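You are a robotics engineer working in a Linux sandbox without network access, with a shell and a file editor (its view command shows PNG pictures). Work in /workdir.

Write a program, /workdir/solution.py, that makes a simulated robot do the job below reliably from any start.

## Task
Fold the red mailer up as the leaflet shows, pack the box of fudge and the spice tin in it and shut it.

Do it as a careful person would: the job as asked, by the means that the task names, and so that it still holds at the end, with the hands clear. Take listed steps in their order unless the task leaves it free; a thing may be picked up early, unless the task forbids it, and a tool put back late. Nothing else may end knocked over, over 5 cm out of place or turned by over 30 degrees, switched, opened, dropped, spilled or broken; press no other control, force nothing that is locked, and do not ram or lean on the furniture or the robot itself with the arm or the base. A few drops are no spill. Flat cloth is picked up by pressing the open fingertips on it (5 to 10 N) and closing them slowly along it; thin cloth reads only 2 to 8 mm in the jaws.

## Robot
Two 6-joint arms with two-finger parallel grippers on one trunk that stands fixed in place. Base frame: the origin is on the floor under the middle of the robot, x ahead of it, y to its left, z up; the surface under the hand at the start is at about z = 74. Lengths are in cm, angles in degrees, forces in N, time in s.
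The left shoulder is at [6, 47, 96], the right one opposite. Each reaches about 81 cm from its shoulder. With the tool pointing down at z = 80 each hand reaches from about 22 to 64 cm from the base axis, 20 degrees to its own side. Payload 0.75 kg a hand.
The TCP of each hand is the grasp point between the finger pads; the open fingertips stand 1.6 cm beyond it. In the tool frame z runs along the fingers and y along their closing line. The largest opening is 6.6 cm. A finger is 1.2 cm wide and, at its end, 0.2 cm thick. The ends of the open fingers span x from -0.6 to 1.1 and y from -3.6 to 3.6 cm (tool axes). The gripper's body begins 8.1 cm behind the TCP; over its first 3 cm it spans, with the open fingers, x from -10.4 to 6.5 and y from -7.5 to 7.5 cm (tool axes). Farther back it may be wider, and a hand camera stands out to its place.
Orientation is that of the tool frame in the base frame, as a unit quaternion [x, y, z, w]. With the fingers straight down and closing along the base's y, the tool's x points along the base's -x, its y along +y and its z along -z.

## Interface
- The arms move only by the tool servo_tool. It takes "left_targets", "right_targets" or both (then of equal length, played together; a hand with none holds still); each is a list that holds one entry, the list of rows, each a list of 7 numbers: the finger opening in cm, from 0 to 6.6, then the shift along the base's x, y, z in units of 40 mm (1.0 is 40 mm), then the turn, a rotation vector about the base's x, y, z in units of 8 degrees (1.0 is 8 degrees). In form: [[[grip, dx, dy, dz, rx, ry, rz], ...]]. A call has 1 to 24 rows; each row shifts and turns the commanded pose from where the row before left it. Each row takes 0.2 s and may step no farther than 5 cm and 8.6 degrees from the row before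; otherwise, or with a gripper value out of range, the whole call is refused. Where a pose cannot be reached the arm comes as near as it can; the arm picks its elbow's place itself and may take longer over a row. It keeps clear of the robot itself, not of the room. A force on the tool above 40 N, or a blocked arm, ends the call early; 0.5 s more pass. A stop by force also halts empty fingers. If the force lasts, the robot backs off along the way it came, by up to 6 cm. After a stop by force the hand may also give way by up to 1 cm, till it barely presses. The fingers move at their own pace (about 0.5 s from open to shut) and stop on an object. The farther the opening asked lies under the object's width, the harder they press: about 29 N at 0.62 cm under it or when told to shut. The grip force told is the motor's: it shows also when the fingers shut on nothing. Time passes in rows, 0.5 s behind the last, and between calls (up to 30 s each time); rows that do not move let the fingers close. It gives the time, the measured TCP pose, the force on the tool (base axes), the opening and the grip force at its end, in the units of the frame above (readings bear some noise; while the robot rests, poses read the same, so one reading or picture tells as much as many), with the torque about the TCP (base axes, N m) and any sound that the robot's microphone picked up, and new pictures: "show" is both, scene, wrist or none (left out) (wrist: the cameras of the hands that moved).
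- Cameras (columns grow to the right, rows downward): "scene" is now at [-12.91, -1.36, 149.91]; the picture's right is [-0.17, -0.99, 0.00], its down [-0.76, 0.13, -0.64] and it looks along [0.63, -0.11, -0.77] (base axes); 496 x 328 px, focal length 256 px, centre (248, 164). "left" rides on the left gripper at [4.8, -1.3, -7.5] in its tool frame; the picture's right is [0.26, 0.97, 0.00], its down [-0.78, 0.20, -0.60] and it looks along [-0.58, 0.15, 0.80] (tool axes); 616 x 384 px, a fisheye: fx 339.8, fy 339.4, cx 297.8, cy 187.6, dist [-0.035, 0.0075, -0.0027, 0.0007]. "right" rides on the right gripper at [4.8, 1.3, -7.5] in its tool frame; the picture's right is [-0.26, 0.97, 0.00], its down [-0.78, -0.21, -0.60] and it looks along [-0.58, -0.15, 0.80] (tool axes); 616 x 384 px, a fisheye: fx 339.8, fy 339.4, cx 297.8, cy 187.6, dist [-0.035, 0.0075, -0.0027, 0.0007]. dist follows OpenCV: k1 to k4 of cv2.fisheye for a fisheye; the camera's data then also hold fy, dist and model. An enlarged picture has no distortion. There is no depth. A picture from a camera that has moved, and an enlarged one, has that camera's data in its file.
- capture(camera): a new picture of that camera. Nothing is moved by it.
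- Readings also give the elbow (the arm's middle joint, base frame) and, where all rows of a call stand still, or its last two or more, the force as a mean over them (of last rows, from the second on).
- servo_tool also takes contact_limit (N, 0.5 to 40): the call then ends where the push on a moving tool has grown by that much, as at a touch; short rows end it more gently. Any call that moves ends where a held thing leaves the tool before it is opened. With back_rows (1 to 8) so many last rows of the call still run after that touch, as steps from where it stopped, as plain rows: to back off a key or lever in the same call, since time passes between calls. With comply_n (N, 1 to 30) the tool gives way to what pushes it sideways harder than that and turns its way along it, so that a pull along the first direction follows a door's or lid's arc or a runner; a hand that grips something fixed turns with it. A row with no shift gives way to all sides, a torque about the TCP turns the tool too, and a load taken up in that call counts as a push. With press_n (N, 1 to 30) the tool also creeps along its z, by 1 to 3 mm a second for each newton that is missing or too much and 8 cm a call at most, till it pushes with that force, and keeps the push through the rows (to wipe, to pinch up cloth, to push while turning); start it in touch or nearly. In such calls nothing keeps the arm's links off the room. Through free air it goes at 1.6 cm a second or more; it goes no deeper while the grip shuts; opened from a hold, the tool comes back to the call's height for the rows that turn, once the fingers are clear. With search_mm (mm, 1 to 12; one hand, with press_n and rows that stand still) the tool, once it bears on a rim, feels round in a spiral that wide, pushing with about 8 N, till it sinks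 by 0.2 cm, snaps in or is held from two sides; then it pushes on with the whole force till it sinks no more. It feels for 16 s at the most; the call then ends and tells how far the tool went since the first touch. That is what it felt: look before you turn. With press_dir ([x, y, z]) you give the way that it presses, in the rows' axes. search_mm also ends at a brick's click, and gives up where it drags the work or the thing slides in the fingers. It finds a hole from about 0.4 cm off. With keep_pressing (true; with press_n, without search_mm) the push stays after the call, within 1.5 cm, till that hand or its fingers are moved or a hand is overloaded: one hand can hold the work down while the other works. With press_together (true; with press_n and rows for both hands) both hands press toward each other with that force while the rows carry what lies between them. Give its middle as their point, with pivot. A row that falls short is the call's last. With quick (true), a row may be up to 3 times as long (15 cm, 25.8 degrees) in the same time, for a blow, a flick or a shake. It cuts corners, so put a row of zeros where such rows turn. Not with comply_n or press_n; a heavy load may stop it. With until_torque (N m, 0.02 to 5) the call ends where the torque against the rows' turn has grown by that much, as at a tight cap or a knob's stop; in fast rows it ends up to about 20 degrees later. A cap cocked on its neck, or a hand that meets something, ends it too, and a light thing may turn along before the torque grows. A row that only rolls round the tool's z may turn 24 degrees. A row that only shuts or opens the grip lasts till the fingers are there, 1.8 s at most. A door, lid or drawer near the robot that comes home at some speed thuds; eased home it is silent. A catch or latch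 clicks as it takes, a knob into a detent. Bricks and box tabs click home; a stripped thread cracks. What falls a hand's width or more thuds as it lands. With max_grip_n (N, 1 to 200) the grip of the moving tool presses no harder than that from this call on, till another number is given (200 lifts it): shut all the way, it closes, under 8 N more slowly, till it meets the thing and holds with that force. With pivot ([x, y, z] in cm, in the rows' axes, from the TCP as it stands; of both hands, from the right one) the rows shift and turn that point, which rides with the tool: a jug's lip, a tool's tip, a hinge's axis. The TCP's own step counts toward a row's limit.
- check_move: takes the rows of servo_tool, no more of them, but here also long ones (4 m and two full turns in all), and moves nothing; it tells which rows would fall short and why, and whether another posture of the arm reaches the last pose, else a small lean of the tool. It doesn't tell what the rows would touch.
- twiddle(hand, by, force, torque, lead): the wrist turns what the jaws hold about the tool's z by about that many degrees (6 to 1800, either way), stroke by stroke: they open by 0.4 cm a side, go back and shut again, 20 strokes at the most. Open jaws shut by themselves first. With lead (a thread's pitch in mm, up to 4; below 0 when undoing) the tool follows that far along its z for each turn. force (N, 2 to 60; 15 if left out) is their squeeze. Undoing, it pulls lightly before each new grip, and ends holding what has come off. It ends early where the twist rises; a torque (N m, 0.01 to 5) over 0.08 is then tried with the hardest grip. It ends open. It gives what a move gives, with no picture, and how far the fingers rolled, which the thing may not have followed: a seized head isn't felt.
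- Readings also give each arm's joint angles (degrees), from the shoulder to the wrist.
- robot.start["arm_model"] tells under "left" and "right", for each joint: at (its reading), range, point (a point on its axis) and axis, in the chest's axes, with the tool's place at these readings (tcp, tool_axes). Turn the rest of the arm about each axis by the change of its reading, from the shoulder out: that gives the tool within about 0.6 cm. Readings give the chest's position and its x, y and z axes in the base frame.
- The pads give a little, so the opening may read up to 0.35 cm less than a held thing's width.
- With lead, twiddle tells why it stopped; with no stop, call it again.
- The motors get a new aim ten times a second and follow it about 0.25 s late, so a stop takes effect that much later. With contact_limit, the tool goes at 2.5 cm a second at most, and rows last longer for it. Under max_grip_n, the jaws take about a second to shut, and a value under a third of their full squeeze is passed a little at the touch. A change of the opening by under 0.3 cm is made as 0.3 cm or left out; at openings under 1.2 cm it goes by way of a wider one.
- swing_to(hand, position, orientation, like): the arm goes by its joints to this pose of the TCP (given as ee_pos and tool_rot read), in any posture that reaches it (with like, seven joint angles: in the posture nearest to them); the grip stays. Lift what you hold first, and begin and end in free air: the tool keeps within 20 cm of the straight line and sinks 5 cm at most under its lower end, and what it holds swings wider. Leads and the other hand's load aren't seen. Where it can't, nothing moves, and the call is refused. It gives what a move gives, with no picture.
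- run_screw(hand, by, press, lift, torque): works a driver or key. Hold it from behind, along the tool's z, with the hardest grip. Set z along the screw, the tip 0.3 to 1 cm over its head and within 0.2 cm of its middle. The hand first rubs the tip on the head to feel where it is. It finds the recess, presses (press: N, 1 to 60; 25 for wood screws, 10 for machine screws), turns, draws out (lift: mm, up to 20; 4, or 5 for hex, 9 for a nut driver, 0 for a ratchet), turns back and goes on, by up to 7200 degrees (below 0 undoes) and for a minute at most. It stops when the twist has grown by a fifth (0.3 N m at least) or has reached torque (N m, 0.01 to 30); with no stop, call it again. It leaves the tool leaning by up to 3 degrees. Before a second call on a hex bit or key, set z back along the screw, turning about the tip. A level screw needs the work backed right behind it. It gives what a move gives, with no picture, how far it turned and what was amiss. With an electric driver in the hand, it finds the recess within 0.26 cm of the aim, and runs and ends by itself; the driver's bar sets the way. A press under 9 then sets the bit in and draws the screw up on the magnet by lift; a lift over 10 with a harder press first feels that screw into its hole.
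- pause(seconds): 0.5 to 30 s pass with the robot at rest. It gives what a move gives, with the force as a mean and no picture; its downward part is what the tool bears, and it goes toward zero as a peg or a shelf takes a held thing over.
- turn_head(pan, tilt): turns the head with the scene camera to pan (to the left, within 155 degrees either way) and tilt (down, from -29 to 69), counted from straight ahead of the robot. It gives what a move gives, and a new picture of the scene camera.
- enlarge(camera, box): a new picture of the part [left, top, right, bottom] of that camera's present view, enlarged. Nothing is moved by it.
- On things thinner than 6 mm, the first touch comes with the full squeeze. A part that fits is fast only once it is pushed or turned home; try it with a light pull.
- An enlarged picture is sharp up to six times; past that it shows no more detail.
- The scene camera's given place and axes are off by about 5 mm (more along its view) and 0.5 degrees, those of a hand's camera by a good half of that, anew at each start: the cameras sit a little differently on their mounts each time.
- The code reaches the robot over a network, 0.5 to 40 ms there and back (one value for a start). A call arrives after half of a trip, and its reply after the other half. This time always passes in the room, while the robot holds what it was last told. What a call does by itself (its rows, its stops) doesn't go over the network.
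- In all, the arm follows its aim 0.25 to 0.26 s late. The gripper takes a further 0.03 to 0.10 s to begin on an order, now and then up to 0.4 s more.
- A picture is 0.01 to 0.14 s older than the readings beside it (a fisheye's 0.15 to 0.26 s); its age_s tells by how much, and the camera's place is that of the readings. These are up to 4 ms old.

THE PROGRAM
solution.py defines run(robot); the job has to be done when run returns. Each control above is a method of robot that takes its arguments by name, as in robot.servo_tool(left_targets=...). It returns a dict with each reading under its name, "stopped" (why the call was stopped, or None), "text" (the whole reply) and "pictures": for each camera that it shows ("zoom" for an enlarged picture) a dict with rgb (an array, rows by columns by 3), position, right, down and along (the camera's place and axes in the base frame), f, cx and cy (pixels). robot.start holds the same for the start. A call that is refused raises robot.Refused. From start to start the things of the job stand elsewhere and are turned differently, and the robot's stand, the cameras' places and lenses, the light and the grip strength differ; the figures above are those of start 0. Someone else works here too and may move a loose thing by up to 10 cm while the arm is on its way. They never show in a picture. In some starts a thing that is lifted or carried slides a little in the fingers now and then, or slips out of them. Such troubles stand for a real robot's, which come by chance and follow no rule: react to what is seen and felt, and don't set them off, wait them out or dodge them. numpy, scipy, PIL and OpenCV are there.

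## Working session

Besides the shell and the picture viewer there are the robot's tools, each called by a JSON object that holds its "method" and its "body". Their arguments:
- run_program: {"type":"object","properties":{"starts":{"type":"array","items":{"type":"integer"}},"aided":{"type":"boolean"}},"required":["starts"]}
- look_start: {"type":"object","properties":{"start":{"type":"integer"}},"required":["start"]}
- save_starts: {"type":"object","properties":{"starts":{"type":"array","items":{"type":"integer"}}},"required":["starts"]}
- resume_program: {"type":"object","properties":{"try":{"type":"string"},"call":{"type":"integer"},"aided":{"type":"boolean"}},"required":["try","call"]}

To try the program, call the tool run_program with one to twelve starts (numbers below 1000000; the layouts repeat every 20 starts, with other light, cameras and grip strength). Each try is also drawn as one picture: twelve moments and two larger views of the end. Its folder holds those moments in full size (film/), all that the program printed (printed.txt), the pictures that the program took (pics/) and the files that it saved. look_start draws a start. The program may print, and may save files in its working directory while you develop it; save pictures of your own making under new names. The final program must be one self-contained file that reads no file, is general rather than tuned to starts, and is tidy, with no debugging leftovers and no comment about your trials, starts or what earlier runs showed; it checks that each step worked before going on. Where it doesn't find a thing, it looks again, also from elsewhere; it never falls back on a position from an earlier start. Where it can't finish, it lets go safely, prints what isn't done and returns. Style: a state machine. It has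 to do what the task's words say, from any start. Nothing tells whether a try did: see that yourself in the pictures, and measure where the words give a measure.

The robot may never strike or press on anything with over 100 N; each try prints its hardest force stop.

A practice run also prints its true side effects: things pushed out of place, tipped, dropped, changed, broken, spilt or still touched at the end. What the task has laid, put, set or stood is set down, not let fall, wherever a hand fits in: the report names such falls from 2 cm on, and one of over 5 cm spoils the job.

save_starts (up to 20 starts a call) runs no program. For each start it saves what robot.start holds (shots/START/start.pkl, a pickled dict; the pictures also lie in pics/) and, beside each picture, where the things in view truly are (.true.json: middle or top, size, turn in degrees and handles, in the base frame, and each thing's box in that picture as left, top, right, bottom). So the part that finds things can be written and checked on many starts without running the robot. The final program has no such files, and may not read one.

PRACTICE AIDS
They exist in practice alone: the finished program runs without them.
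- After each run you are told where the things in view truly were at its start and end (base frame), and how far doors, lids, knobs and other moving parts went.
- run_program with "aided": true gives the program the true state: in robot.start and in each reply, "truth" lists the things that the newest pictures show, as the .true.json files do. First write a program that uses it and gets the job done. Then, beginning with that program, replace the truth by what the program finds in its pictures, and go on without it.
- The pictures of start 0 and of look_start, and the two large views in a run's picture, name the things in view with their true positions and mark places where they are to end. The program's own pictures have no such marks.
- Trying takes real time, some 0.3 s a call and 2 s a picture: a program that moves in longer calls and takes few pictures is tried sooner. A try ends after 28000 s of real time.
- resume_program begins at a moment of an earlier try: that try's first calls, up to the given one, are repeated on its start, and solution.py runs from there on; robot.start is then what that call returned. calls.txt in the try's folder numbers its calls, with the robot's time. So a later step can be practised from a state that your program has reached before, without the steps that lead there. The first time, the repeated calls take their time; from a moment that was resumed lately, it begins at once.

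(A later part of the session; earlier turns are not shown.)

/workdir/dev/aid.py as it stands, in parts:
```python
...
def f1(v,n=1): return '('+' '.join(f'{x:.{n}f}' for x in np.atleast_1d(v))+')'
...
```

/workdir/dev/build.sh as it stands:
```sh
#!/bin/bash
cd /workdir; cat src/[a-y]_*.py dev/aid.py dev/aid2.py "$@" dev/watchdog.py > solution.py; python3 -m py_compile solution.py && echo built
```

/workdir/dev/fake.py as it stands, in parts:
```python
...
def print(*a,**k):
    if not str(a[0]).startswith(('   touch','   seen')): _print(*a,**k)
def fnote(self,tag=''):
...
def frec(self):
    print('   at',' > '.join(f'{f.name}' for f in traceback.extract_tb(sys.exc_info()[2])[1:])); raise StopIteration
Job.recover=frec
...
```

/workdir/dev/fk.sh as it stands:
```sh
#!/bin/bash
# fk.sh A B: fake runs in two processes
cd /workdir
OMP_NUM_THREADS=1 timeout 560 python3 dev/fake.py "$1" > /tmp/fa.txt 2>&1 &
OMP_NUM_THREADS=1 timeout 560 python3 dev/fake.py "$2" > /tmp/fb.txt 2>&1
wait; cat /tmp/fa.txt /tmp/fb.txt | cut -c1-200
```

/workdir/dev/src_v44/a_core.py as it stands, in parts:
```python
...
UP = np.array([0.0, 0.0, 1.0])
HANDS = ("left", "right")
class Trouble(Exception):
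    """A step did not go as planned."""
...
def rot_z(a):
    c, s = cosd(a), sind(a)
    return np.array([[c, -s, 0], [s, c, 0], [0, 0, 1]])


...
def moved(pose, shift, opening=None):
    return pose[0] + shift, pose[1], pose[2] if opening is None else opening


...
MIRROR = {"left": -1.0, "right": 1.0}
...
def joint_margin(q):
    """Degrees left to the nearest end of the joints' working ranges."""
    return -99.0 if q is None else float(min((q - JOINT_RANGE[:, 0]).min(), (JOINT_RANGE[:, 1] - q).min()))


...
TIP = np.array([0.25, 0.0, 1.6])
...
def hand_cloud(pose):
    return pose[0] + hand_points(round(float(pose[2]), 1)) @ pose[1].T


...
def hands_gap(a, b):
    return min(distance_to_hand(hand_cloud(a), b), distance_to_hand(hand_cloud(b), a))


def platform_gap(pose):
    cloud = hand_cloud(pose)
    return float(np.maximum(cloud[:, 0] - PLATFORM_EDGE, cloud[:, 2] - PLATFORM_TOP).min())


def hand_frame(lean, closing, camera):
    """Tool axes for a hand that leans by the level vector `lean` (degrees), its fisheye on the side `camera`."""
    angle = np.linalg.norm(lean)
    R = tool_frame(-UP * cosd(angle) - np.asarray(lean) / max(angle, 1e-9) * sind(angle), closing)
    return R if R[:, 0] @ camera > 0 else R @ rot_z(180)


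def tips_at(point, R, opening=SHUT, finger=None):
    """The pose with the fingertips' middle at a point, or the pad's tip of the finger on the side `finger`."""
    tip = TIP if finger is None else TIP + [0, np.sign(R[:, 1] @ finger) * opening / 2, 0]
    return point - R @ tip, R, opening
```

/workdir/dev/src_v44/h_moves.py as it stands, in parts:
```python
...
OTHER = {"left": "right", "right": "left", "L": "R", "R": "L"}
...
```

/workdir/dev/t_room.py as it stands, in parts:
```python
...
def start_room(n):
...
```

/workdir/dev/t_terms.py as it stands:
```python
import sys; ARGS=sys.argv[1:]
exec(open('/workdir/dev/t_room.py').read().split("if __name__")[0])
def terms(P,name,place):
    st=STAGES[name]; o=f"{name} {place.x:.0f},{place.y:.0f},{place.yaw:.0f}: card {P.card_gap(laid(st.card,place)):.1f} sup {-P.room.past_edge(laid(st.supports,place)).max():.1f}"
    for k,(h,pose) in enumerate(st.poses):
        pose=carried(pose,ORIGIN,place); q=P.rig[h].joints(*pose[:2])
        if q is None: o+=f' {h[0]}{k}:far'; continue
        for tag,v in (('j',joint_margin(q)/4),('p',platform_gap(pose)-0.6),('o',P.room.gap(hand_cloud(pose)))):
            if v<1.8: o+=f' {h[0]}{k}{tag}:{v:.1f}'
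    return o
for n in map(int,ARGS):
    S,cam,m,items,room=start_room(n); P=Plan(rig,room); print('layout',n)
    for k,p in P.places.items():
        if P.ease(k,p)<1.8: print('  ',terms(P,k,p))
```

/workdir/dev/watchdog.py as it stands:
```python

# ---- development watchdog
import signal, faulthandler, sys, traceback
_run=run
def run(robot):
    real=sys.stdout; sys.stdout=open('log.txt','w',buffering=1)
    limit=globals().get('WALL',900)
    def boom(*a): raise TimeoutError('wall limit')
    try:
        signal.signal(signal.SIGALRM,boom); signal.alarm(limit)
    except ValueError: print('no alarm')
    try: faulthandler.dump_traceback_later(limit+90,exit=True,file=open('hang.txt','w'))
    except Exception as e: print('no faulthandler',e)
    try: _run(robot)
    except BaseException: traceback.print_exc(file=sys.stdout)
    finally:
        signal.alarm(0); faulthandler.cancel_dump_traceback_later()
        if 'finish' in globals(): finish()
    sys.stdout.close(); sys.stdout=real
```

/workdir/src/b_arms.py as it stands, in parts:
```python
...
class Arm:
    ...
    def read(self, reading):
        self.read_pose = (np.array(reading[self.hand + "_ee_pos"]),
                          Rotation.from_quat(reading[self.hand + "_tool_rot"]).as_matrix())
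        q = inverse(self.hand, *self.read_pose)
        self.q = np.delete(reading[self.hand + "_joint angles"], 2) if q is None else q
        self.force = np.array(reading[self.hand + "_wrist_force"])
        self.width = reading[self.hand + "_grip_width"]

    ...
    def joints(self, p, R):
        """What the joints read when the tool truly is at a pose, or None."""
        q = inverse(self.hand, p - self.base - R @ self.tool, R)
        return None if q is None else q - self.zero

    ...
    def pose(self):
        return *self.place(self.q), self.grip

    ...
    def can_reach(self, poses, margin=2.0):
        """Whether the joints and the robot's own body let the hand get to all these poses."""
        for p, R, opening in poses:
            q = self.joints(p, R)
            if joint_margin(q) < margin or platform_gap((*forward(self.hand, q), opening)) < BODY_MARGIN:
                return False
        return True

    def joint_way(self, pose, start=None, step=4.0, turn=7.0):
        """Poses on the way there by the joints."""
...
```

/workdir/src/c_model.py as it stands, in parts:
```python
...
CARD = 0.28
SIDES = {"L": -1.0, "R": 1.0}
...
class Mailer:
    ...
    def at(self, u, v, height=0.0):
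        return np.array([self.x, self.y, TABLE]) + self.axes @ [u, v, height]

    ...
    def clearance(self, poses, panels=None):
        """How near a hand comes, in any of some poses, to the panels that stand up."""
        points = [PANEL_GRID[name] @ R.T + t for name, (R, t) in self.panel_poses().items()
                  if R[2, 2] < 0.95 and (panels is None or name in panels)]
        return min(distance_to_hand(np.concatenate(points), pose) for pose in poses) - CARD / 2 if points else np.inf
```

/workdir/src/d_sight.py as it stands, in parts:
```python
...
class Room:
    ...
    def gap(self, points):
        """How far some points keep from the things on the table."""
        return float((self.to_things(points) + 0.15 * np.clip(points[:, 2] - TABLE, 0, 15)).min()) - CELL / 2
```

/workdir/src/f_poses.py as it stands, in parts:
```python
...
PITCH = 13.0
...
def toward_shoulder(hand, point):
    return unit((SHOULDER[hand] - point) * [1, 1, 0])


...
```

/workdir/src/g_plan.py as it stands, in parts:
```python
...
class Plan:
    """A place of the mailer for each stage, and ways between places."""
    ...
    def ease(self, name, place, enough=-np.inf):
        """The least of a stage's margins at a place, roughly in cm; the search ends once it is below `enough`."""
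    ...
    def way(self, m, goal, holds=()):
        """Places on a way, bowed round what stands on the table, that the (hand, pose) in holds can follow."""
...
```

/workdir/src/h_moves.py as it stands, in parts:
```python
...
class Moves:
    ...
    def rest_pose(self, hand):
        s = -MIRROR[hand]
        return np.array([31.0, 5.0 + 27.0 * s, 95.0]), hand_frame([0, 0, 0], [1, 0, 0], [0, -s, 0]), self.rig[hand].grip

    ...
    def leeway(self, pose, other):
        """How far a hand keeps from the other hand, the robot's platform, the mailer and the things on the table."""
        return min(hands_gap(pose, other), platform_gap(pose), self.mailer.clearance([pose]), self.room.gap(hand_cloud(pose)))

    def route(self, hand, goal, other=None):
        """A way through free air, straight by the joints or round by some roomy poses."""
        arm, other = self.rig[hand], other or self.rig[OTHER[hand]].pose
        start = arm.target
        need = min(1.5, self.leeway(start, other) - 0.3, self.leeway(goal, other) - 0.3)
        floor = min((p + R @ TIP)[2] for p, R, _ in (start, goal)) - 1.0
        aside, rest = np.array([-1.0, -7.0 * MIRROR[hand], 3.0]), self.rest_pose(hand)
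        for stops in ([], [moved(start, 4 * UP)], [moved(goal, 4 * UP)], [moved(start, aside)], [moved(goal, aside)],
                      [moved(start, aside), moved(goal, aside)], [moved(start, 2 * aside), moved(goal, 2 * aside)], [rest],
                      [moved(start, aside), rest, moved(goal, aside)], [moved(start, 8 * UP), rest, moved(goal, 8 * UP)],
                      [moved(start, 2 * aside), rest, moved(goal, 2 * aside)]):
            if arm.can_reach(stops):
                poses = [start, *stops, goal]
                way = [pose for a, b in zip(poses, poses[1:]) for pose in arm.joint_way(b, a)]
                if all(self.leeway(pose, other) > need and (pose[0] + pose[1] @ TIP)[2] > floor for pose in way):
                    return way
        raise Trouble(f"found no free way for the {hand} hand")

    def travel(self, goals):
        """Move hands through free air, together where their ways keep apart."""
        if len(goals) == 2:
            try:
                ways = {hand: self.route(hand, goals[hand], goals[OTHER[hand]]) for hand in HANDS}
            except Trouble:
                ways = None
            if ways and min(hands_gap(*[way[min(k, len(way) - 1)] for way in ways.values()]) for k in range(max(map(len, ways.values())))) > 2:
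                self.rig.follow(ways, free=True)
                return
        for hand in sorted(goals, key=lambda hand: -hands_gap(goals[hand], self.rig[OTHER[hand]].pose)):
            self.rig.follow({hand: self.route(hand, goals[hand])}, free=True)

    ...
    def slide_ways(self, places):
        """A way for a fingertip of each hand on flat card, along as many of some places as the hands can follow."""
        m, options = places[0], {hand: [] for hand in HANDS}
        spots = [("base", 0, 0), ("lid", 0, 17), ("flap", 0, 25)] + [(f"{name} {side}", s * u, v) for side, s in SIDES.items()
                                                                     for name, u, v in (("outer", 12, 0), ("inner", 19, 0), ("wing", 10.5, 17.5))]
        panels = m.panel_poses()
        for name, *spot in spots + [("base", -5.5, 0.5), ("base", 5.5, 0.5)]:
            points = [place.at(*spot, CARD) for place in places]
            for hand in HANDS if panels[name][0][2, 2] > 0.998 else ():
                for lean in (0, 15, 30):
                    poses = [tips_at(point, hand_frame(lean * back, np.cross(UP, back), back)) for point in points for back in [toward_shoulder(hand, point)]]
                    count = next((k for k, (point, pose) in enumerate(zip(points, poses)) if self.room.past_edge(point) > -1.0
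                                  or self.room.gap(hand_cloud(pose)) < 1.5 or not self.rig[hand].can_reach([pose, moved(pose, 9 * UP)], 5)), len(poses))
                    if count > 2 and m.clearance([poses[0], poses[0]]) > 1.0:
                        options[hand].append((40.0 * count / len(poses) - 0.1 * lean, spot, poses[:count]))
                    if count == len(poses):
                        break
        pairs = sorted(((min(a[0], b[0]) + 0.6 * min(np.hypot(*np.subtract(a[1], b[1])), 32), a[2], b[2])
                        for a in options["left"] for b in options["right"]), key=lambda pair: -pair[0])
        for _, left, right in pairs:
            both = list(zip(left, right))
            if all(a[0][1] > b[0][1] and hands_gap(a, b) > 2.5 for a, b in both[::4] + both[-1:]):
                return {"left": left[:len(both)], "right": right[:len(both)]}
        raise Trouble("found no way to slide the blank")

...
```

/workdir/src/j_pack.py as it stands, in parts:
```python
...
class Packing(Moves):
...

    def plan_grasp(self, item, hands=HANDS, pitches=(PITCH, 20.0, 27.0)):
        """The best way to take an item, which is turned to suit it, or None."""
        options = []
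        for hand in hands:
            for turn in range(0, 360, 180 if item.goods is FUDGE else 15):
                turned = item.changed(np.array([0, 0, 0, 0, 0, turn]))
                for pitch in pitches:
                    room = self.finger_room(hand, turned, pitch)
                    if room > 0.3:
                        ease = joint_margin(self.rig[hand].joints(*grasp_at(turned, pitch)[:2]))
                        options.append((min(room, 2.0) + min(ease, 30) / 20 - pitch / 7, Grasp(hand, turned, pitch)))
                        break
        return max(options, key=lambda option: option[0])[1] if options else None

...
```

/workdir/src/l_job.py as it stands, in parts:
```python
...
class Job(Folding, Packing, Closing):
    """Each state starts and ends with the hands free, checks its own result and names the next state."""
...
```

View /tmp/top.png

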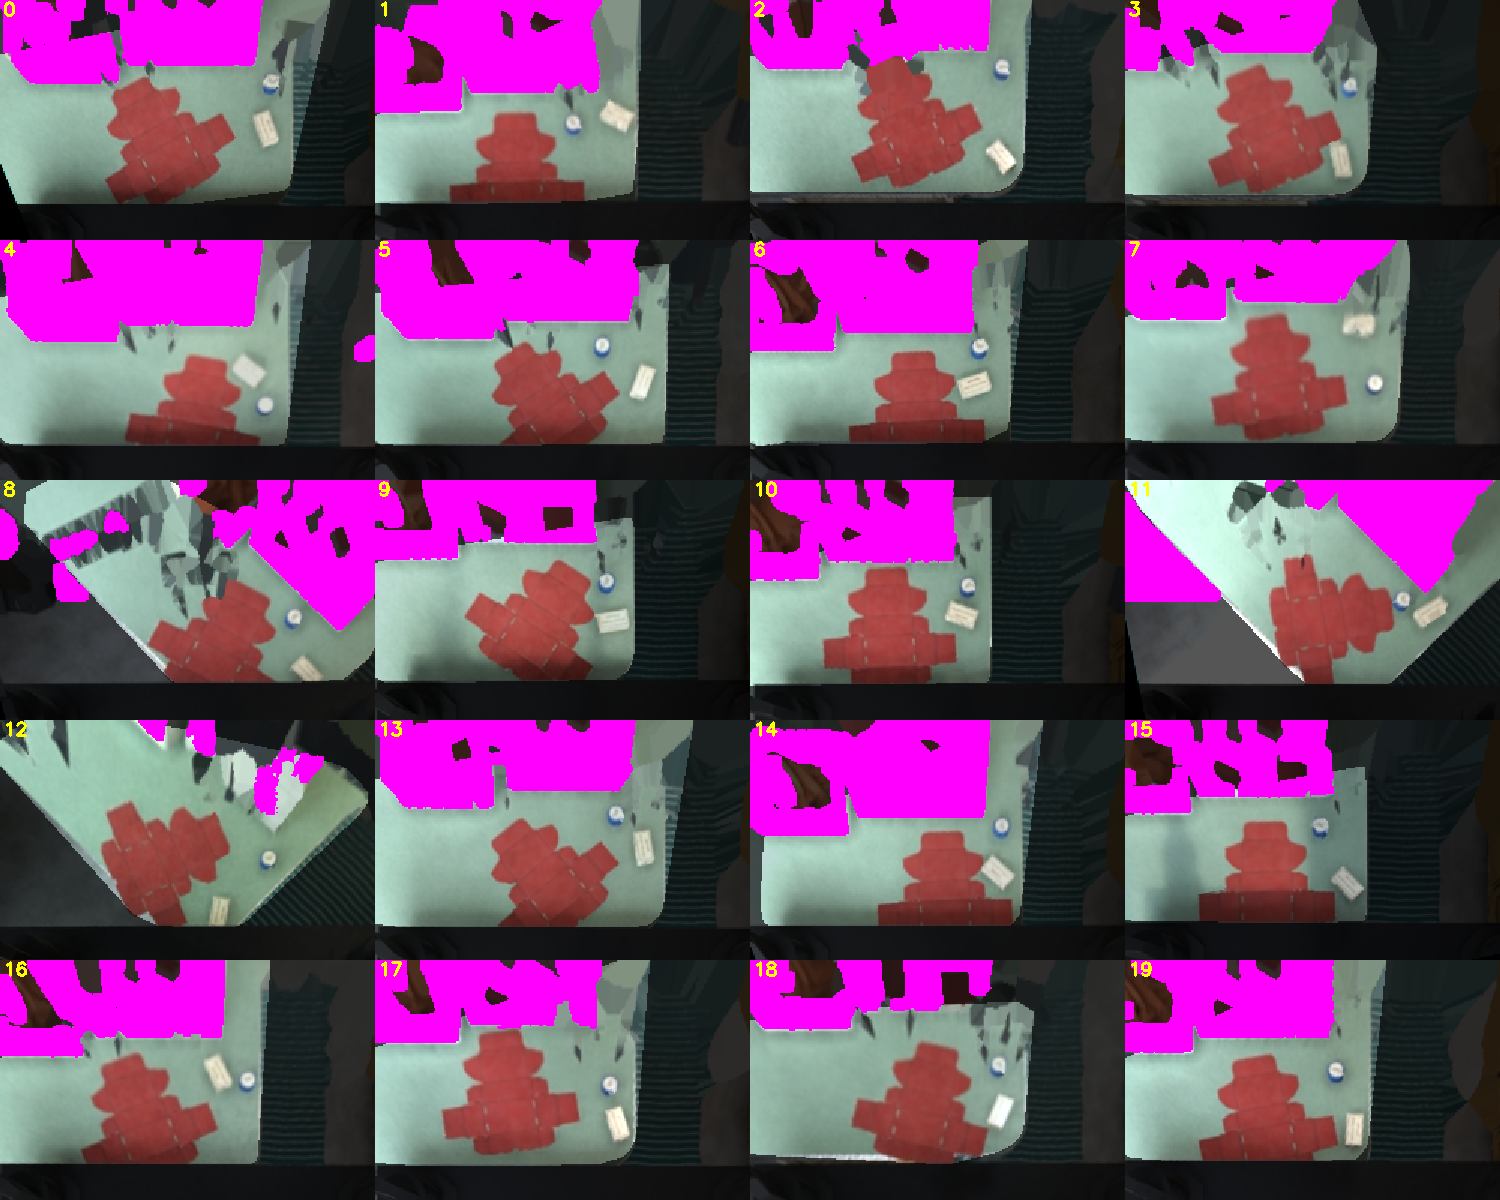

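```bash
cd /workdir && cat > /tmp/t2.py <<'EOF'
import sys; sys.argv=['x']
exec(open('/workdir/dev/t_terms.py').read())
for n in (1,14):
    S,cam,m,items,room=start_room(n); P=Plan(rig,room)
    print(n,f1([m.x,m.y,m.yaw]),{k:f1([p.x,p.y,p.yaw],0)+f'{P.ease(k,p):.1f}' for k,p in P.places.items()})
    for k,p in P.places.items():
        if P.ease(k,p)<1.8: print('  ',terms(P,k,p))
    w=P.way(m,P.places['front wall']); print(len(w),[f1([p.x,p.y,p.yaw],0) for p in w[::4]])
    J=Job(rig); J.room=room; J.plan=P; J.mailer=m
    try: r=J.slide_ways(w); print({h:(len(r[h]),r[h][0][0],r[h][-1][0]) for h in r})
    except Trouble as e: print(e)
EOF
python3 /tmp/t2.py
```

```text
1 (23.5 22.0 -88.0) {'front wall': '(32 6 -45)2.0', 'left front ear': '(30 6 -90)0.9', 'right front ear': '(30 6 -90)0.9', 'back ears': '(30 8 -110)2.0', 'left side': '(36 4 -85)2.0', 'right side': '(36 8 -85)2.0', 'pack left': '(36 8 -85)2.0', 'pack right': '(36 0 -85)2.0', 'lid': '(36 0 -90)2.0'}
   left front ear 30,6,-90: card 0.9 sup 2.6 l0p:0.9 l2p:1.1 l3p:1.1 l4p:1.1 l5p:1.1 l6p:1.1 r8p:1.1
   right front ear 30,6,-90: card 0.9 sup 2.6 l0p:1.1 r2p:0.9 r4p:1.1 r5p:1.1 r6p:1.1 r7p:1.1
28 ['(24 22 -88)', '(25 20 -82)', '(26 17 -75)', '(28 15 -69)', '(29 13 -63)', '(30 10 -56)', '(32 8 -50)']
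found no way to slide the blank
14 (24.0 4.5 -88.0) {'front wall': '(32 6 -40)1.8', 'left front ear': '(28 6 -90)0.3', 'right front ear': '(28 6 -90)0.3', 'back ears': '(28 6 -105)1.0', 'left side': '(34 4 -90)1.5', 'right side': '(34 4 -90)1.9', 'pack left': '(34 4 -90)1.9', 'pack right': '(34 0 -90)2.0', 'lid': '(34 0 -90)2.0'}
   front wall 32,6,-40: card 1.5 sup 3.5
   left front ear 28,6,-90: card 0.3 sup 3.5 l0p:0.3 l1p:1.5 l2p:1.1 l3p:1.1 l4p:1.1 l5p:1.1 l6p:1.0 r8p:1.0
   right front ear 28,6,-90: card 0.3 sup 3.5 l0p:1.0 r2p:0.3 r3p:1.5 r4p:1.1 r5p:1.1 r6p:1.1 r7p:1.1
   back ears 28,6,-105: card 0.8 sup 1.5 l11p:1.6 l12p:1.1 r25p:1.0
   left side 34,4,-90: card 1.3 sup 9.0 l4p:1.5 r17p:1.6
25 ['(24 4 -88)', '(25 5 -80)', '(27 5 -72)', '(28 5 -64)', '(30 6 -56)', '(31 6 -48)', '(32 6 -40)']
found no way to slide the blank
```

```bash
cd /workdir && cat >> /tmp/t2.py <<'EOF'
    spots = [("base", 0, 0), ("lid", 0, 17), ("flap", 0, 25)] + [(f"{name} {side}", s * u, v) for side, s in SIDES.items() for name, u, v in (("outer", 12, 0), ("inner", 19, 0), ("wing", 10.5, 17.5))]
    for name,*spot in spots:
        for hand in HANDS:
            o=[]
            for lean in (0,15,30):
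                point=m.at(*spot,CARD); back=toward_shoulder(hand,point); pose=tips_at(point, hand_frame(lean * back, np.cross(UP, back), back))
                o.append(f"{room.past_edge(point):.0f} {room.gap(hand_cloud(pose)):.0f} j{joint_margin(rig[hand].joints(*pose[:2])):.0f} p{platform_gap(pose):.0f}")
            print(name,hand,f1(point,0),' | '.join(o))
EOF
python3 /tmp/t2.py | tail -18
```

```text
base left (24 4 74) -3 27 j27 p0 | -3 28 j17 p-1 | -3 29 j-8 p-2
base right (24 4 74) -3 27 j12 p0 | -3 28 j22 p-1 | -3 28 j3 p-2
lid left (41 5 74) -20 8 j12 p17 | -20 11 j22 p15 | -20 13 j3 p12
lid right (41 5 74) -20 9 j-99 p17 | -20 11 j5 p15 | -20 13 j14 p13
flap left (49 5 74) -28 -1 j-5 p25 | -28 1 j12 p23 | -28 5 j12 p19
flap right (49 5 74) -28 -0 j-99 p25 | -28 3 j-99 p23 | -28 5 j3 p20
outer L left (24 16 74) -2 27 j26 p0 | -2 28 j3 p-1 | -2 28 j-12 p-2
outer L right (24 16 74) -2 26 j-99 p0 | -2 28 j-11 p-1 | -2 29 j8 p-2
inner L left (23 23 74) -2 25 j19 p0 | -2 25 j-4 p-1 | -2 26 j-12 p-2
inner L right (23 23 74) -2 25 j-99 p0 | -2 26 j-99 p-1 | -2 28 j-99 p-2
wing L left (41 16 74) -20 7 j25 p18 | -20 10 j18 p15 | -20 12 j-7 p11
wing L right (41 16 74) -20 10 j-99 p17 | -20 11 j-99 p15 | -20 12 j-99 p14
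outer R left (24 -7 74) -4 26 j5 p0 | -4 27 j17 p-1 | -4 28 j8 p-2
outer R right (24 -7 74) -4 26 j30 p0 | -4 28 j13 p-1 | -4 30 j-12 p-2
inner R left (25 -14 74) -4 28 j-99 p0 | -4 28 j-0 p-1 | -4 28 j11 p-1
inner R right (25 -14 74) -4 26 j29 p0 | -4 28 j6 p-1 | -4 31 j-12 p-2
wing R left (42 -5 74) -17 9 j-99 p18 | -17 11 j3 p16 | -17 12 j13 p14
wing R right (42 -5 74) -17 7 j11 p18 | -17 10 j21 p16 | -17 12 j4 p13
```

```bash
cd /workdir && python3 - <<'EOF'
import cv2,numpy as np,json
ims=[cv2.resize(cv2.imread(f'shots/{n}/pics/000_scene.png'),None,fx=1.4,fy=1.4) for n in (8,11)]
cv2.imwrite('/tmp/m.png',np.hstack(ims))
for n in (8,11,14):
    for t in json.load(open(f'shots/{n}/pics/000_scene.true.json'))['things']:
        if 'mailer ' not in t['name']: print(n,{k:v for k,v in t.items() if k not in('box',)})
EOF
```

```text
8 {'name': 'red mailer', 'centre': [28.2, -2.3, 74.1], 'size': [17.6, 10.8, 0.3], 'yaw': -119.0, 'tilt': 0, 'foot_top_z': [74.0, 74.3]}
8 {'name': 'box of fudge', 'centre': [24.6, -32.7, 74.9], 'size': [9.8, 5.2, 1.9], 'yaw': 44.0, 'tilt': 0, 'foot_top_z': [74.0, 75.9]}
8 {'name': 'spice tin', 'centre': [42.5, -28.7, 74.9], 'size': [5.6, 5.6, 1.9], 'yaw': 133.0, 'tilt': 0, 'foot_top_z': [74.0, 75.9]}
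11 {'name': 'red mailer', 'centre': [42.8, 9.5, 74.1], 'size': [17.6, 10.8, 0.3], 'yaw': -170.0, 'tilt': 0, 'foot_top_z': [74.0, 74.3]}
11 {'name': 'box of fudge', 'centre': [45.7, -31.1, 74.9], 'size': [9.8, 5.2, 1.9], 'yaw': -58.0, 'tilt': 0, 'foot_top_z': [74.0, 75.9]}
11 {'name': 'spice tin', 'centre': [49.4, -21.6, 74.9], 'size': [5.6, 5.6, 1.9], 'yaw': 179.0, 'tilt': 0, 'foot_top_z': [74.0, 75.9]}
14 {'name': 'red mailer', 'centre': [25.1, 3.9, 74.1], 'size': [17.6, 10.8, 0.3], 'yaw': -88.0, 'tilt': 0, 'foot_top_z': [74.0, 74.3]}
14 {'name': 'box of fudge', 'centre': [39.0, -13.5, 74.9], 'size': [9.8, 5.2, 1.9], 'yaw': -132.0, 'tilt': 0, 'foot_top_z': [74.0, 75.9]}
14 {'name': 'spice tin', 'centre': [53.9, -14.8, 74.9], 'size': [5.6, 5.6, 1.9], 'yaw': 173.0, 'tilt': 0, 'foot_top_z': [74.0, 75.9]}
```

View /tmp/m.png

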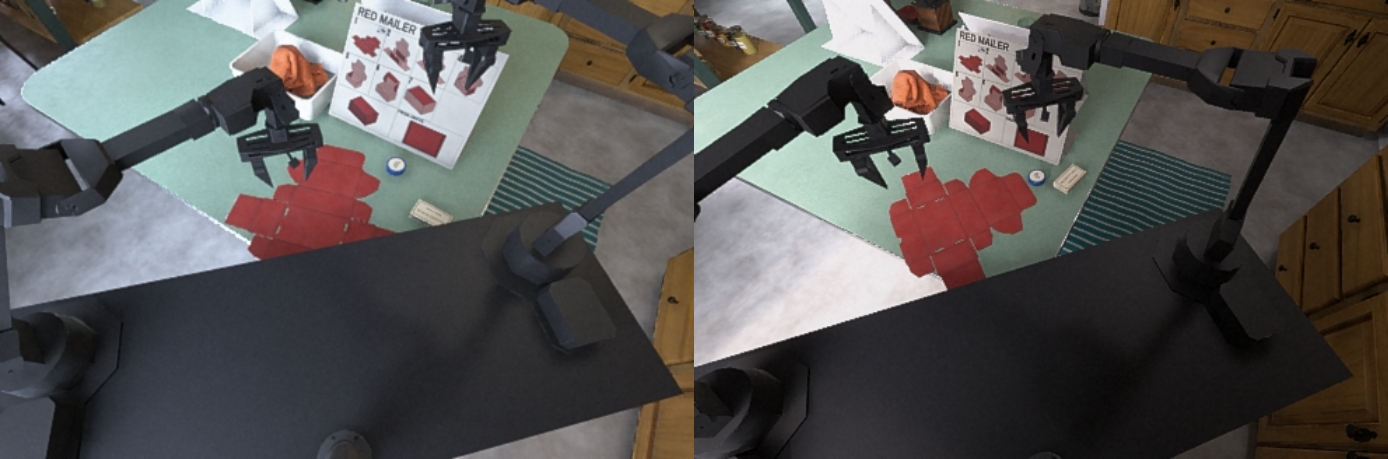

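```bash
cd /workdir && python3 - <<'EOF'
def sub(f,a,b):
    s=open(f).read(); assert s.count(a)==1,(f,a,s.count(a)); open(f,'w').write(s.replace(a,b))
sub('src/h_moves.py','''                for lean in (0, 15, 30):
                    poses = [tips_at(point, hand_frame(lean * back, np.cross(UP, back), back)) for point in points for back in [toward_shoulder(hand, point)]]''',
'''                for lean, turn in ((0, 0), (15, 0), (30, 0), (0, 45), (15, 45), (30, 45)):
                    poses = [tips_at(point, hand_frame(lean * back, np.cross(UP, camera), camera))
                             for point in points for back in [toward_shoulder(hand, point)] for camera in [rot_z(-MIRROR[hand] * turn) @ back]]''')
sub('src/h_moves.py','''0.1 * lean, spot, poses[:count]))
                    if count == len(poses):
                        break
''','''0.1 * lean - 0.02 * turn, spot, poses[:count]))
''')
sub('src/j_pack.py','pitches=(PITCH, 20.0, 27.0)','pitches=(PITCH, 20.0, 27.0, 33.0, 38.0)')
s=open('dev/fake.py').read()
s=s.replace("startswith(('   touch','   seen'))","startswith(('   touch','   seen','   lead'))")
s=s.replace("    print('   at',' > '","""    tb=sys.exc_info()[2]
    while tb.tb_next: tb=tb.tb_next
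    L=tb.tb_frame.f_locals
    if 'stops' in L:
        print('   route',L['hand'],'need',f1(L['need']),*[f1(p[0])+f1(self.rig[L['hand']].joints(*p[:2]),0) for p in (L['start'],L['goal'])])
        for p in L['way']: print('     ',f1(p[0]),f1(p[1][:,0]),f1([hands_gap(p,L['other']),platform_gap(p),self.mailer.clearance([p]),self.room.gap(hand_cloud(p))]))
    print('   at',' > '""")
open('dev/fake.py','w').write(s)
EOF
dev/fk.sh "[1,2,8]" "[14,3,11]"
```

```text
== layout 1 (23.5 22.0 -88.0)
   shift spice tin left 13.0 (46.8 4.1 75.0) to (46.0 43.0 75.0) (24.3) for left
   shift box of fudge right 13.0 (49.4 -10.2 75.0) to (40.0 -1.0 75.0) (83.5) for left
   shift box of fudge left 13.0 (40.0 -1.0 75.0) to (36.0 45.0 75.0) (56.2) for left
Trouble at 'fold the front wall up': found no way to slide the blank.
   at front_wall > bring > slide > slide_ways
   t 110 calls 55 pics 1 slides 0 cpu 6
== layout 2 (42.0 14.0 -65.0)
   shift box of fudge right 13.0 (36.7 -13.6 75.0) to (32.0 -5.0 75.0) (88.2) for left
   shift box of fudge left 13.0 (32.0 -5.0 75.0) to (44.0 39.0 75.0) (-41.9) for left
   shift spice tin right 38.0 (66.1 -13.9 75.0) to (56.0 -17.0 75.0) (61.0) for right
   transferred t 609 gap 9 plat 9 room 9 joint 17 {'r:spice tin': -0.1} (36.0 6.0 -85.0)
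The mailer is folded, packed and shut.
   t 850 calls 374 pics 49 slides 1 cpu 15
== layout 8 (28.0 -1.5 -118.0)
   shift spice tin right 13.0 (42.5 -28.7 75.0) to (40.0 -33.0 75.0) (-7.6) for right
Trouble at 'set the goods aside': found no free way for the right hand.
   route right need (1.5) (27.0 -50.0 97.0)(-8 -26 132 0 73 -8) (42.5 -28.2 84.5)(32 26 98 -12 65 -50)
      (27.4 -52.7 98.2) (-1.0 -0.0 0.0) (70.7 13.3 inf 6.9)
      (27.4 -55.5 99.4) (-1.0 0.0 0.0) (73.5 14.5 inf 8.7)
      (27.0 -58.3 100.6) (-1.0 0.0 0.0) (76.4 15.7 inf 10.4)
      (26.2 -61.2 101.8) (-1.0 -0.0 0.0) (79.3 16.9 inf 11.1)
      (25.0 -64.0 103.0) (-1.0 -0.0 0.0) (82.2 18.1 inf 11.8)
      (27.2 -62.4 102.6) (-1.0 0.1 0.0) (80.4 17.7 inf 10.1)
      (29.3 -60.6 102.2) (-1.0 0.2 0.0) (78.4 17.3 inf 8.7)
      (31.1 -58.4 101.7) (-1.0 0.3 0.0) (76.2 16.8 inf 7.4)
      (32.8 -56.1 101.3) (-0.9 0.4 0.0) (73.9 16.4 inf 6.2)
      (34.3 -53.5 100.8) (-0.9 0.5 0.0) (71.4 15.9 inf 4.8)
      (35.5 -50.7 100.3) (-0.8 0.6 0.0) (68.9 15.4 inf 2.5)
      (36.4 -47.7 99.8) (-0.7 0.7 0.0) (66.4 16.1 inf -0.8)
      (36.9 -44.6 99.2) (-0.7 0.7 0.0) (63.5 15.7 inf -0.5)
      (37.2 -41.4 98.7) (-0.6 0.8 0.0) (60.1 15.7 inf 0.2)
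      (37.1 -38.1 98.1) (-0.5 0.9 -0.0) (56.7 15.5 inf -0.5)
      (36.6 -34.7 97.5) (-0.4 0.9 -0.0) (53.3 15.0 inf -0.8)
      (35.7 -31.4 96.9) (-0.3 1.0 -0.0) (50.0 14.1 inf 0.9)
      (34.5 -28.2 96.3) (-0.2 1.0 -0.0) (46.8 12.9 inf 4.5)
      (32.9 -25.0 95.7) (-0.1 1.0 -0.0) (43.8 12.0 inf 8.7)
      (31.0 -22.0 95.0) (0.0 1.0 0.0) (41.0 10.3 inf 12.5)
      (31.6 -22.7 94.8) (-0.1 1.0 -0.0) (41.3 10.8 inf 11.1)
      (32.2 -23.3 94.6) (-0.2 1.0 -0.0) (41.7 10.9 inf 9.4)
      (32.7 -24.0 94.4) (-0.3 0.9 -0.0) (42.2 11.1 inf 8.7)
      (33.3 -24.7 94.2) (-0.5 0.9 -0.0) (42.9 11.7 inf 7.3)
      (33.8 -25.4 94.1) (-0.6 0.8 -0.0) (43.6 12.1 inf 6.4)
      (34.3 -26.1 93.9) (-0.7 0.8 -0.1) (44.5 12.1 inf 5.5)
      (34.8 -26.8 93.7) (-0.7 0.7 -0.1) (44.9 12.9 inf 4.9)
      (35.3 -27.6 93.5) (-0.8 0.6 -0.1) (45.1 13.4 inf 4.1)
      (35.8 -28.3 93.3) (-0.9 0.5 -0.1) (45.5 13.5 inf 3.4)
      (36.2 -29.1 93.1) (-0.9 0.4 -0.1) (46.0 14.4 inf 2.7)
      (36.6 -29.9 93.0) (-1.0 0.3 -0.0) (46.7 15.3 inf 1.5)
      (37.0 -30.6 92.8) (-1.0 0.1 -0.0) (47.4 15.9 inf 1.3)
      (37.4 -31.4 92.6) (-1.0 0.0 -0.0) (48.3 15.8 inf 1.5)
      (37.8 -32.2 92.4) (-1.0 -0.1 -0.0) (49.2 15.7 inf 2.5)
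      (38.1 -33.0 92.3) (-1.0 -0.2 0.0) (49.7 15.6 inf 2.5)
      (38.4 -33.8 92.1) (-0.9 -0.3 0.0) (50.3 15.5 inf 2.5)
      (38.7 -34.7 91.9) (-0.9 -0.4 0.0) (51.1 15.5 inf 1.3)
      (39.0 -35.5 91.8) (-0.8 -0.5 0.1) (52.0 15.5 inf 0.2)
      (39.3 -36.3 91.6) (-0.8 -0.6 0.1) (51.9 15.5 inf -0.1)
      (39.5 -37.2 91.4) (-0.7 -0.7 0.1) (51.5 15.4 inf -0.8)
      (39.7 -38.0 91.3) (-0.6 -0.8 0.1) (51.4 15.3 inf -1.9)
      (39.9 -38.8 91.1) (-0.5 -0.9 0.2) (51.3 15.2 inf -2.6)
      (40.1 -39.7 91.0) (-0.4 -0.9 0.2) (51.5 15.3 inf -2.9)
      (40.3 -40.5 90.8) (-0.3 -0.9 0.2) (51.9 15.4 inf -3.6)
      (40.4 -41.4 90.7) (-0.2 -1.0 0.2) (52.4 15.7 inf -4.0)
      (40.5 -42.2 90.5) (-0.0 -1.0 0.2) (53.2 16.0 inf -4.3)
      (41.4 -39.6 89.5) (-0.0 -1.0 0.2) (50.7 16.9 inf -3.3)
      (42.1 -36.9 88.4) (-0.0 -1.0 0.2) (48.1 17.6 inf -1.8)
      (42.5 -34.0 87.2) (-0.0 -1.0 0.2) (45.5 18.0 inf -0.5)
      (42.7 -31.2 85.9) (-0.0 -1.0 0.2) (42.8 18.1 inf 1.5)
      (42.5 -28.2 84.5) (-0.0 -1.0 0.2) (40.2 18.0 inf 4.1)
   at clear_table > shift > transfer > pick > come_down > travel > route
   t 9 calls 3 pics 0 slides 0 cpu 4
== layout 14 (24.0 4.5 -88.0)
   shift box of fudge right 13.0 (39.0 -13.5 75.0) to (36.0 -3.0 75.0) (85.7) for left
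   shift box of fudge left 13.0 (36.0 -3.0 75.0) to (36.0 37.0 75.0) (11.6) for left
The mailer is folded, packed and shut.
   t 836 calls 361 pics 50 slides 2 cpu 19
== layout 3 (40.0 19.5 -68.0)
   shift box of fudge left 13.0 (36.0 -2.6 75.0) to (42.0 45.0 75.0) (-33.2) for left
   shift spice tin right 38.0 (60.9 -5.5 75.0) to (40.0 -1.0 75.0) (83.5) for left
   transferred t 88 gap 9 plat 9 room 9 joint 16 {'r:spice tin': -0.1} (40.0 19.5 -68.0)
   shift spice tin left 13.0 (40.0 -1.0 75.0) to (58.0 43.0 75.0) (25.6) for left
The mailer is folded, packed and shut.
   t 882 calls 381 pics 50 slides 2 cpu 17
== layout 11 (42.0 8.5 -170.0)
   shift spice tin right 13.0 (49.4 -21.6 75.0) to (52.0 -41.0 75.0) (37.4) for right
   shift box of fudge right 13.0 (45.7 -31.1 75.0) to (60.0 -47.0 75.0) (30.0) for right
Trouble at 'pack the fudge and the tin': found no free way for the right hand.
   route right need (1.5) (59.6 -47.2 79.3)(-3 41 81 10 48 141) (39.6 -19.1 83.8)(40 19 112 -3 34 -136)
      (59.5 -50.8 80.8) (0.8 0.5 0.2) (74.0 28.6 30.0 8.5)
      (59.2 -54.3 82.3) (0.8 0.5 0.2) (77.1 28.2 33.3 12.1)
      (58.5 -57.8 83.8) (0.8 0.5 0.2) (80.1 27.6 36.6 15.7)
      (57.6 -61.2 85.3) (0.8 0.5 0.2) (83.0 26.6 40.0 17.4)
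      (57.5 -57.5 86.2) (0.8 0.5 0.2) (79.5 27.1 36.6 15.5)
      (57.1 -53.9 87.0) (0.8 0.6 0.2) (75.9 27.2 33.3 12.3)
      (56.5 -50.4 87.8) (0.7 0.6 0.2) (72.4 27.2 30.1 9.2)
      (55.5 -47.0 88.5) (0.7 0.7 0.2) (69.0 26.9 27.1 6.7)
      (54.3 -43.8 89.2) (0.6 0.7 0.2) (65.7 26.4 24.3 5.2)
      (52.9 -40.7 89.9) (0.6 0.8 0.1) (62.5 25.7 21.9 3.6)
      (51.3 -37.8 90.6) (0.5 0.8 0.1) (59.5 24.9 19.7 1.5)
      (49.5 -35.1 91.2) (0.5 0.9 0.1) (56.7 23.8 17.3 0.9)
      (47.5 -32.7 91.8) (0.4 0.9 0.1) (53.8 22.4 15.4 2.7)
      (45.4 -30.4 92.4) (0.4 0.9 0.1) (50.9 20.3 13.8 2.5)
      (43.2 -28.4 92.9) (0.3 0.9 0.1) (48.3 18.2 12.7 3.6)
      (40.8 -26.7 93.4) (0.3 1.0 0.1) (46.1 17.6 12.0 6.5)
      (38.4 -25.1 93.8) (0.2 1.0 0.0) (44.2 18.1 12.2 9.1)
      (36.0 -23.8 94.3) (0.1 1.0 0.0) (42.8 16.4 13.0 11.8)
      (33.5 -22.8 94.7) (0.1 1.0 0.0) (41.8 14.5 14.3 14.4)
      (31.0 -22.0 95.0) (0.0 1.0 0.0) (41.0 13.0 15.3 17.1)
      (31.2 -22.2 94.8) (-0.1 1.0 0.0) (41.0 12.9 14.9 16.8)
      (31.5 -22.5 94.7) (-0.2 1.0 0.0) (41.1 12.8 14.6 17.0)
      (31.7 -22.7 94.5) (-0.4 0.9 0.0) (41.3 12.6 14.5 16.9)
      (31.9 -22.9 94.4) (-0.5 0.9 0.0) (41.7 12.5 14.5 15.4)
      (32.1 -23.2 94.2) (-0.6 0.8 0.0) (42.1 12.5 14.6 13.8)
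      (32.3 -23.4 94.1) (-0.7 0.7 0.0) (42.6 12.6 14.8 12.6)
      (32.5 -23.7 93.9) (-0.7 0.7 0.0) (42.4 12.8 14.8 11.5)
      (32.7 -23.9 93.8) (-0.8 0.6 0.0) (42.3 13.0 14.7 11.1)
      (32.9 -24.2 93.6) (-0.9 0.5 -0.0) (42.4 13.2 14.6 10.3)
      (33.2 -24.4 93.5) (-0.9 0.4 -0.0) (42.6 13.2 14.7 10.1)
      (33.4 -24.7 93.3) (-1.0 0.2 -0.0) (42.9 13.0 15.0 10.0)
      (33.5 -25.0 93.2) (-1.0 0.1 -0.0) (43.3 13.3 15.3 9.9)
      (33.7 -25.2 93.0) (-1.0 0.0 -0.1) (43.8 13.7 15.6 9.3)
      (33.9 -25.5 92.9) (-1.0 -0.1 -0.1) (43.9 13.6 15.0 9.5)
      (34.1 -25.8 92.8) (-1.0 -0.2 -0.1) (44.1 13.6 14.1 9.6)
      (34.3 -26.1 92.6) (-0.9 -0.3 -0.1) (44.5 13.6 13.5 10.3)
      (34.5 -26.3 92.5) (-0.9 -0.5 -0.1) (44.9 13.7 12.9 11.2)
      (34.7 -26.6 92.3) (-0.8 -0.6 -0.1) (45.1 13.8 12.6 12.2)
      (34.8 -26.9 92.2) (-0.7 -0.7 -0.1) (44.3 13.9 12.5 13.2)
      (35.0 -27.2 92.1) (-0.7 -0.7 -0.1) (43.7 13.9 12.7 13.2)
      (35.2 -27.5 91.9) (-0.6 -0.8 -0.1) (43.2 14.1 13.0 12.5)
      (35.3 -27.8 91.8) (-0.5 -0.9 -0.2) (42.8 14.3 13.1 12.5)
      (35.5 -28.1 91.7) (-0.3 -0.9 -0.2) (42.7 14.2 13.2 12.1)
      (35.7 -28.4 91.6) (-0.2 -1.0 -0.1) (42.8 14.0 13.4 12.2)
      (35.8 -28.7 91.4) (-0.1 -1.0 -0.1) (43.1 14.5 14.0 12.0)
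      (36.0 -29.0 91.3) (0.0 -1.0 -0.1) (43.7 14.2 14.7 12.1)
      (36.1 -29.3 91.2) (0.1 -1.0 -0.1) (43.9 13.9 15.6 12.0)
      (36.3 -29.6 91.1) (0.2 -1.0 -0.1) (44.1 13.7 16.4 11.6)
      (36.4 -29.9 90.9) (0.4 -0.9 -0.1) (44.6 13.5 16.5 11.5)
      (36.5 -30.2 90.8) (0.5 -0.9 -0.1) (45.2 13.3 16.7 11.5)
      (36.7 -30.5 90.7) (0.6 -0.8 -0.0) (46.1 13.2 16.6 11.6)
      (36.8 -30.8 90.6) (0.7 -0.8 0.0) (47.0 13.0 16.7 12.2)
      (36.9 -31.2 90.5) (0.7 -0.7 0.0) (48.2 12.8 16.9 12.8)
      (37.0 -31.5 90.4) (0.8 -0.6 0.1) (49.5 12.6 17.2 12.7)
      (37.1 -31.8 90.2) (0.9 -0.5 0.1) (50.9 13.3 17.3 12.7)
      (37.3 -32.1 90.1) (0.9 -0.4 0.1) (51.2 13.0 17.4 12.6)
      (37.4 -32.5 90.0) (0.9 -0.3 0.2) (51.5 12.6 17.4 12.5)
      (37.5 -32.8 89.9) (1.0 -0.2 0.2) (51.9 12.1 17.6 12.4)
      (37.6 -33.1 89.8) (1.0 -0.0 0.2) (52.5 11.7 17.8 12.3)
      (38.5 -30.6 88.9) (1.0 -0.0 0.2) (50.0 10.9 15.2 11.1)
      (39.2 -27.9 87.8) (1.0 -0.0 0.2) (47.5 9.8 12.7 10.5)
      (39.6 -25.1 86.6) (1.0 -0.0 0.2) (44.9 9.0 9.9 10.2)
      (39.8 -22.2 85.3) (1.0 -0.0 0.2) (42.2 8.8 7.3 10.8)
      (39.6 -19.1 83.8) (1.0 -0.0 0.2) (39.5 8.6 5.3 12.6)
   at pack_goods > pack > route
   t 653 calls 286 pics 39 slides 2 cpu 15
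```

```bash
cd /workdir && python3 - <<'EOF'
def sub(f,a,b):
    s=open(f).read(); assert s.count(a)==1,(f,a,s.count(a)); open(f,'w').write(s.replace(a,b))
s=open('src/h_moves.py').read()
a=s.index('    def route('); b=s.index('    def travel(')
s=s[:a]+'''    def route(self, hand, goal, other=None):
        """A way through free air, straight by the joints or round by some roomy poses."""
        arm, other = self.rig[hand], other or self.rig[OTHER[hand]].pose
        start, s = arm.target, MIRROR[hand]
        need = min(1.5, self.leeway(start, other) - 0.3, self.leeway(goal, other) - 0.3)
        floor = min((p + R @ TIP)[2] for p, R, _ in (start, goal)) - 1.0
        shifts = np.array([(0, 0, 0), (0, 0, 4), (0, 0, 8), (-1, -7 * s, 3), (-2, -14 * s, 6), (-7, 0, 4), (-14, 0, 6), (-4, 7 * s, 4)], float)
        poses = [moved(end, shift) for end in (start, goal) for shift in shifts] + [self.rest_pose(hand)]
        last, rest = len(shifts), len(poses) - 1

        @lru_cache(maxsize=None)
        def leg(a, b):
            if a == b:
                return []
            if b == last or arm.can_reach([poses[b]]):
                way = arm.joint_way(poses[b], poses[a])
                if all(self.leeway(pose, other) > need and (pose[0] + pose[1] @ TIP)[2] > floor for pose in way):
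                    return way
            return None

        chains = [(0, a, *middle, last + b, last) for a in range(last) for b in range(last) for middle in ((), (rest,))]
        for chain in sorted(chains, key=lambda chain: sum(np.linalg.norm(poses[a][0] - poses[b][0]) + 2 * (a != b) for a, b in zip(chain, chain[1:]))):
            if all(leg(a, b) is not None for a, b in zip(chain, chain[1:])):
                return [pose for a, b in zip(chain, chain[1:]) for pose in leg(a, b)]
        raise Trouble(f"found no free way for the {hand} hand")

'''+s[b:]
open('src/h_moves.py','w').write(s)
sub('src/h_moves.py','((0, 0), (15, 0), (30, 0), (0, 45), (15, 45), (30, 45))','((0, 0), (15, 0), (30, 0), (42, 0), (0, 45), (15, 45), (30, 45))')
sub('dev/fake.py',"if 'stops' in L:","if 0:")
EOF
dev/fk.sh "[1,8]" "[11,6]"
```

```text
== layout 1 (23.5 22.0 -88.0)
   shift spice tin left 13.0 (46.8 4.1 75.0) to (46.0 43.0 75.0) (24.3) for left
   shift box of fudge right 13.0 (49.4 -10.2 75.0) to (40.0 -1.0 75.0) (83.5) for left
   shift box of fudge left 13.0 (40.0 -1.0 75.0) to (36.0 45.0 75.0) (56.2) for left
The mailer is folded, packed and shut.
   t 868 calls 380 pics 50 slides 2 cpu 20
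== layout 8 (28.0 -1.5 -118.0)
   shift spice tin right 13.0 (42.5 -28.7 75.0) to (40.0 -33.0 75.0) (-7.6) for right
The mailer is folded, packed and shut.
   t 859 calls 365 pics 52 slides 2 cpu 20
== layout 11 (42.0 8.5 -170.0)
   shift spice tin right 13.0 (49.4 -21.6 75.0) to (52.0 -41.0 75.0) (37.4) for right
   shift box of fudge right 13.0 (45.7 -31.1 75.0) to (60.0 -47.0 75.0) (30.0) for right
The mailer is folded, packed and shut.
   t 890 calls 375 pics 51 slides 2 cpu 24
== layout 6 (24.0 14.0 -87.0)
   shift box of fudge left 13.0 (40.4 -4.8 75.0) to (40.0 37.0 75.0) (13.6) for left
   shift spice tin right 13.0 (52.3 -6.3 75.0) to (54.0 -13.0 75.0) (65.3) for right
The mailer is folded, packed and shut.
   t 856 calls 364 pics 49 slides 1 cpu 19
```

```bash
cd /workdir && printf 'WALL=9000\nATTEMPTS=2\n' > dev/e0.py && dev/build.sh dev/e0.py && cp -r src dev/src_v46
```

```text
built
```

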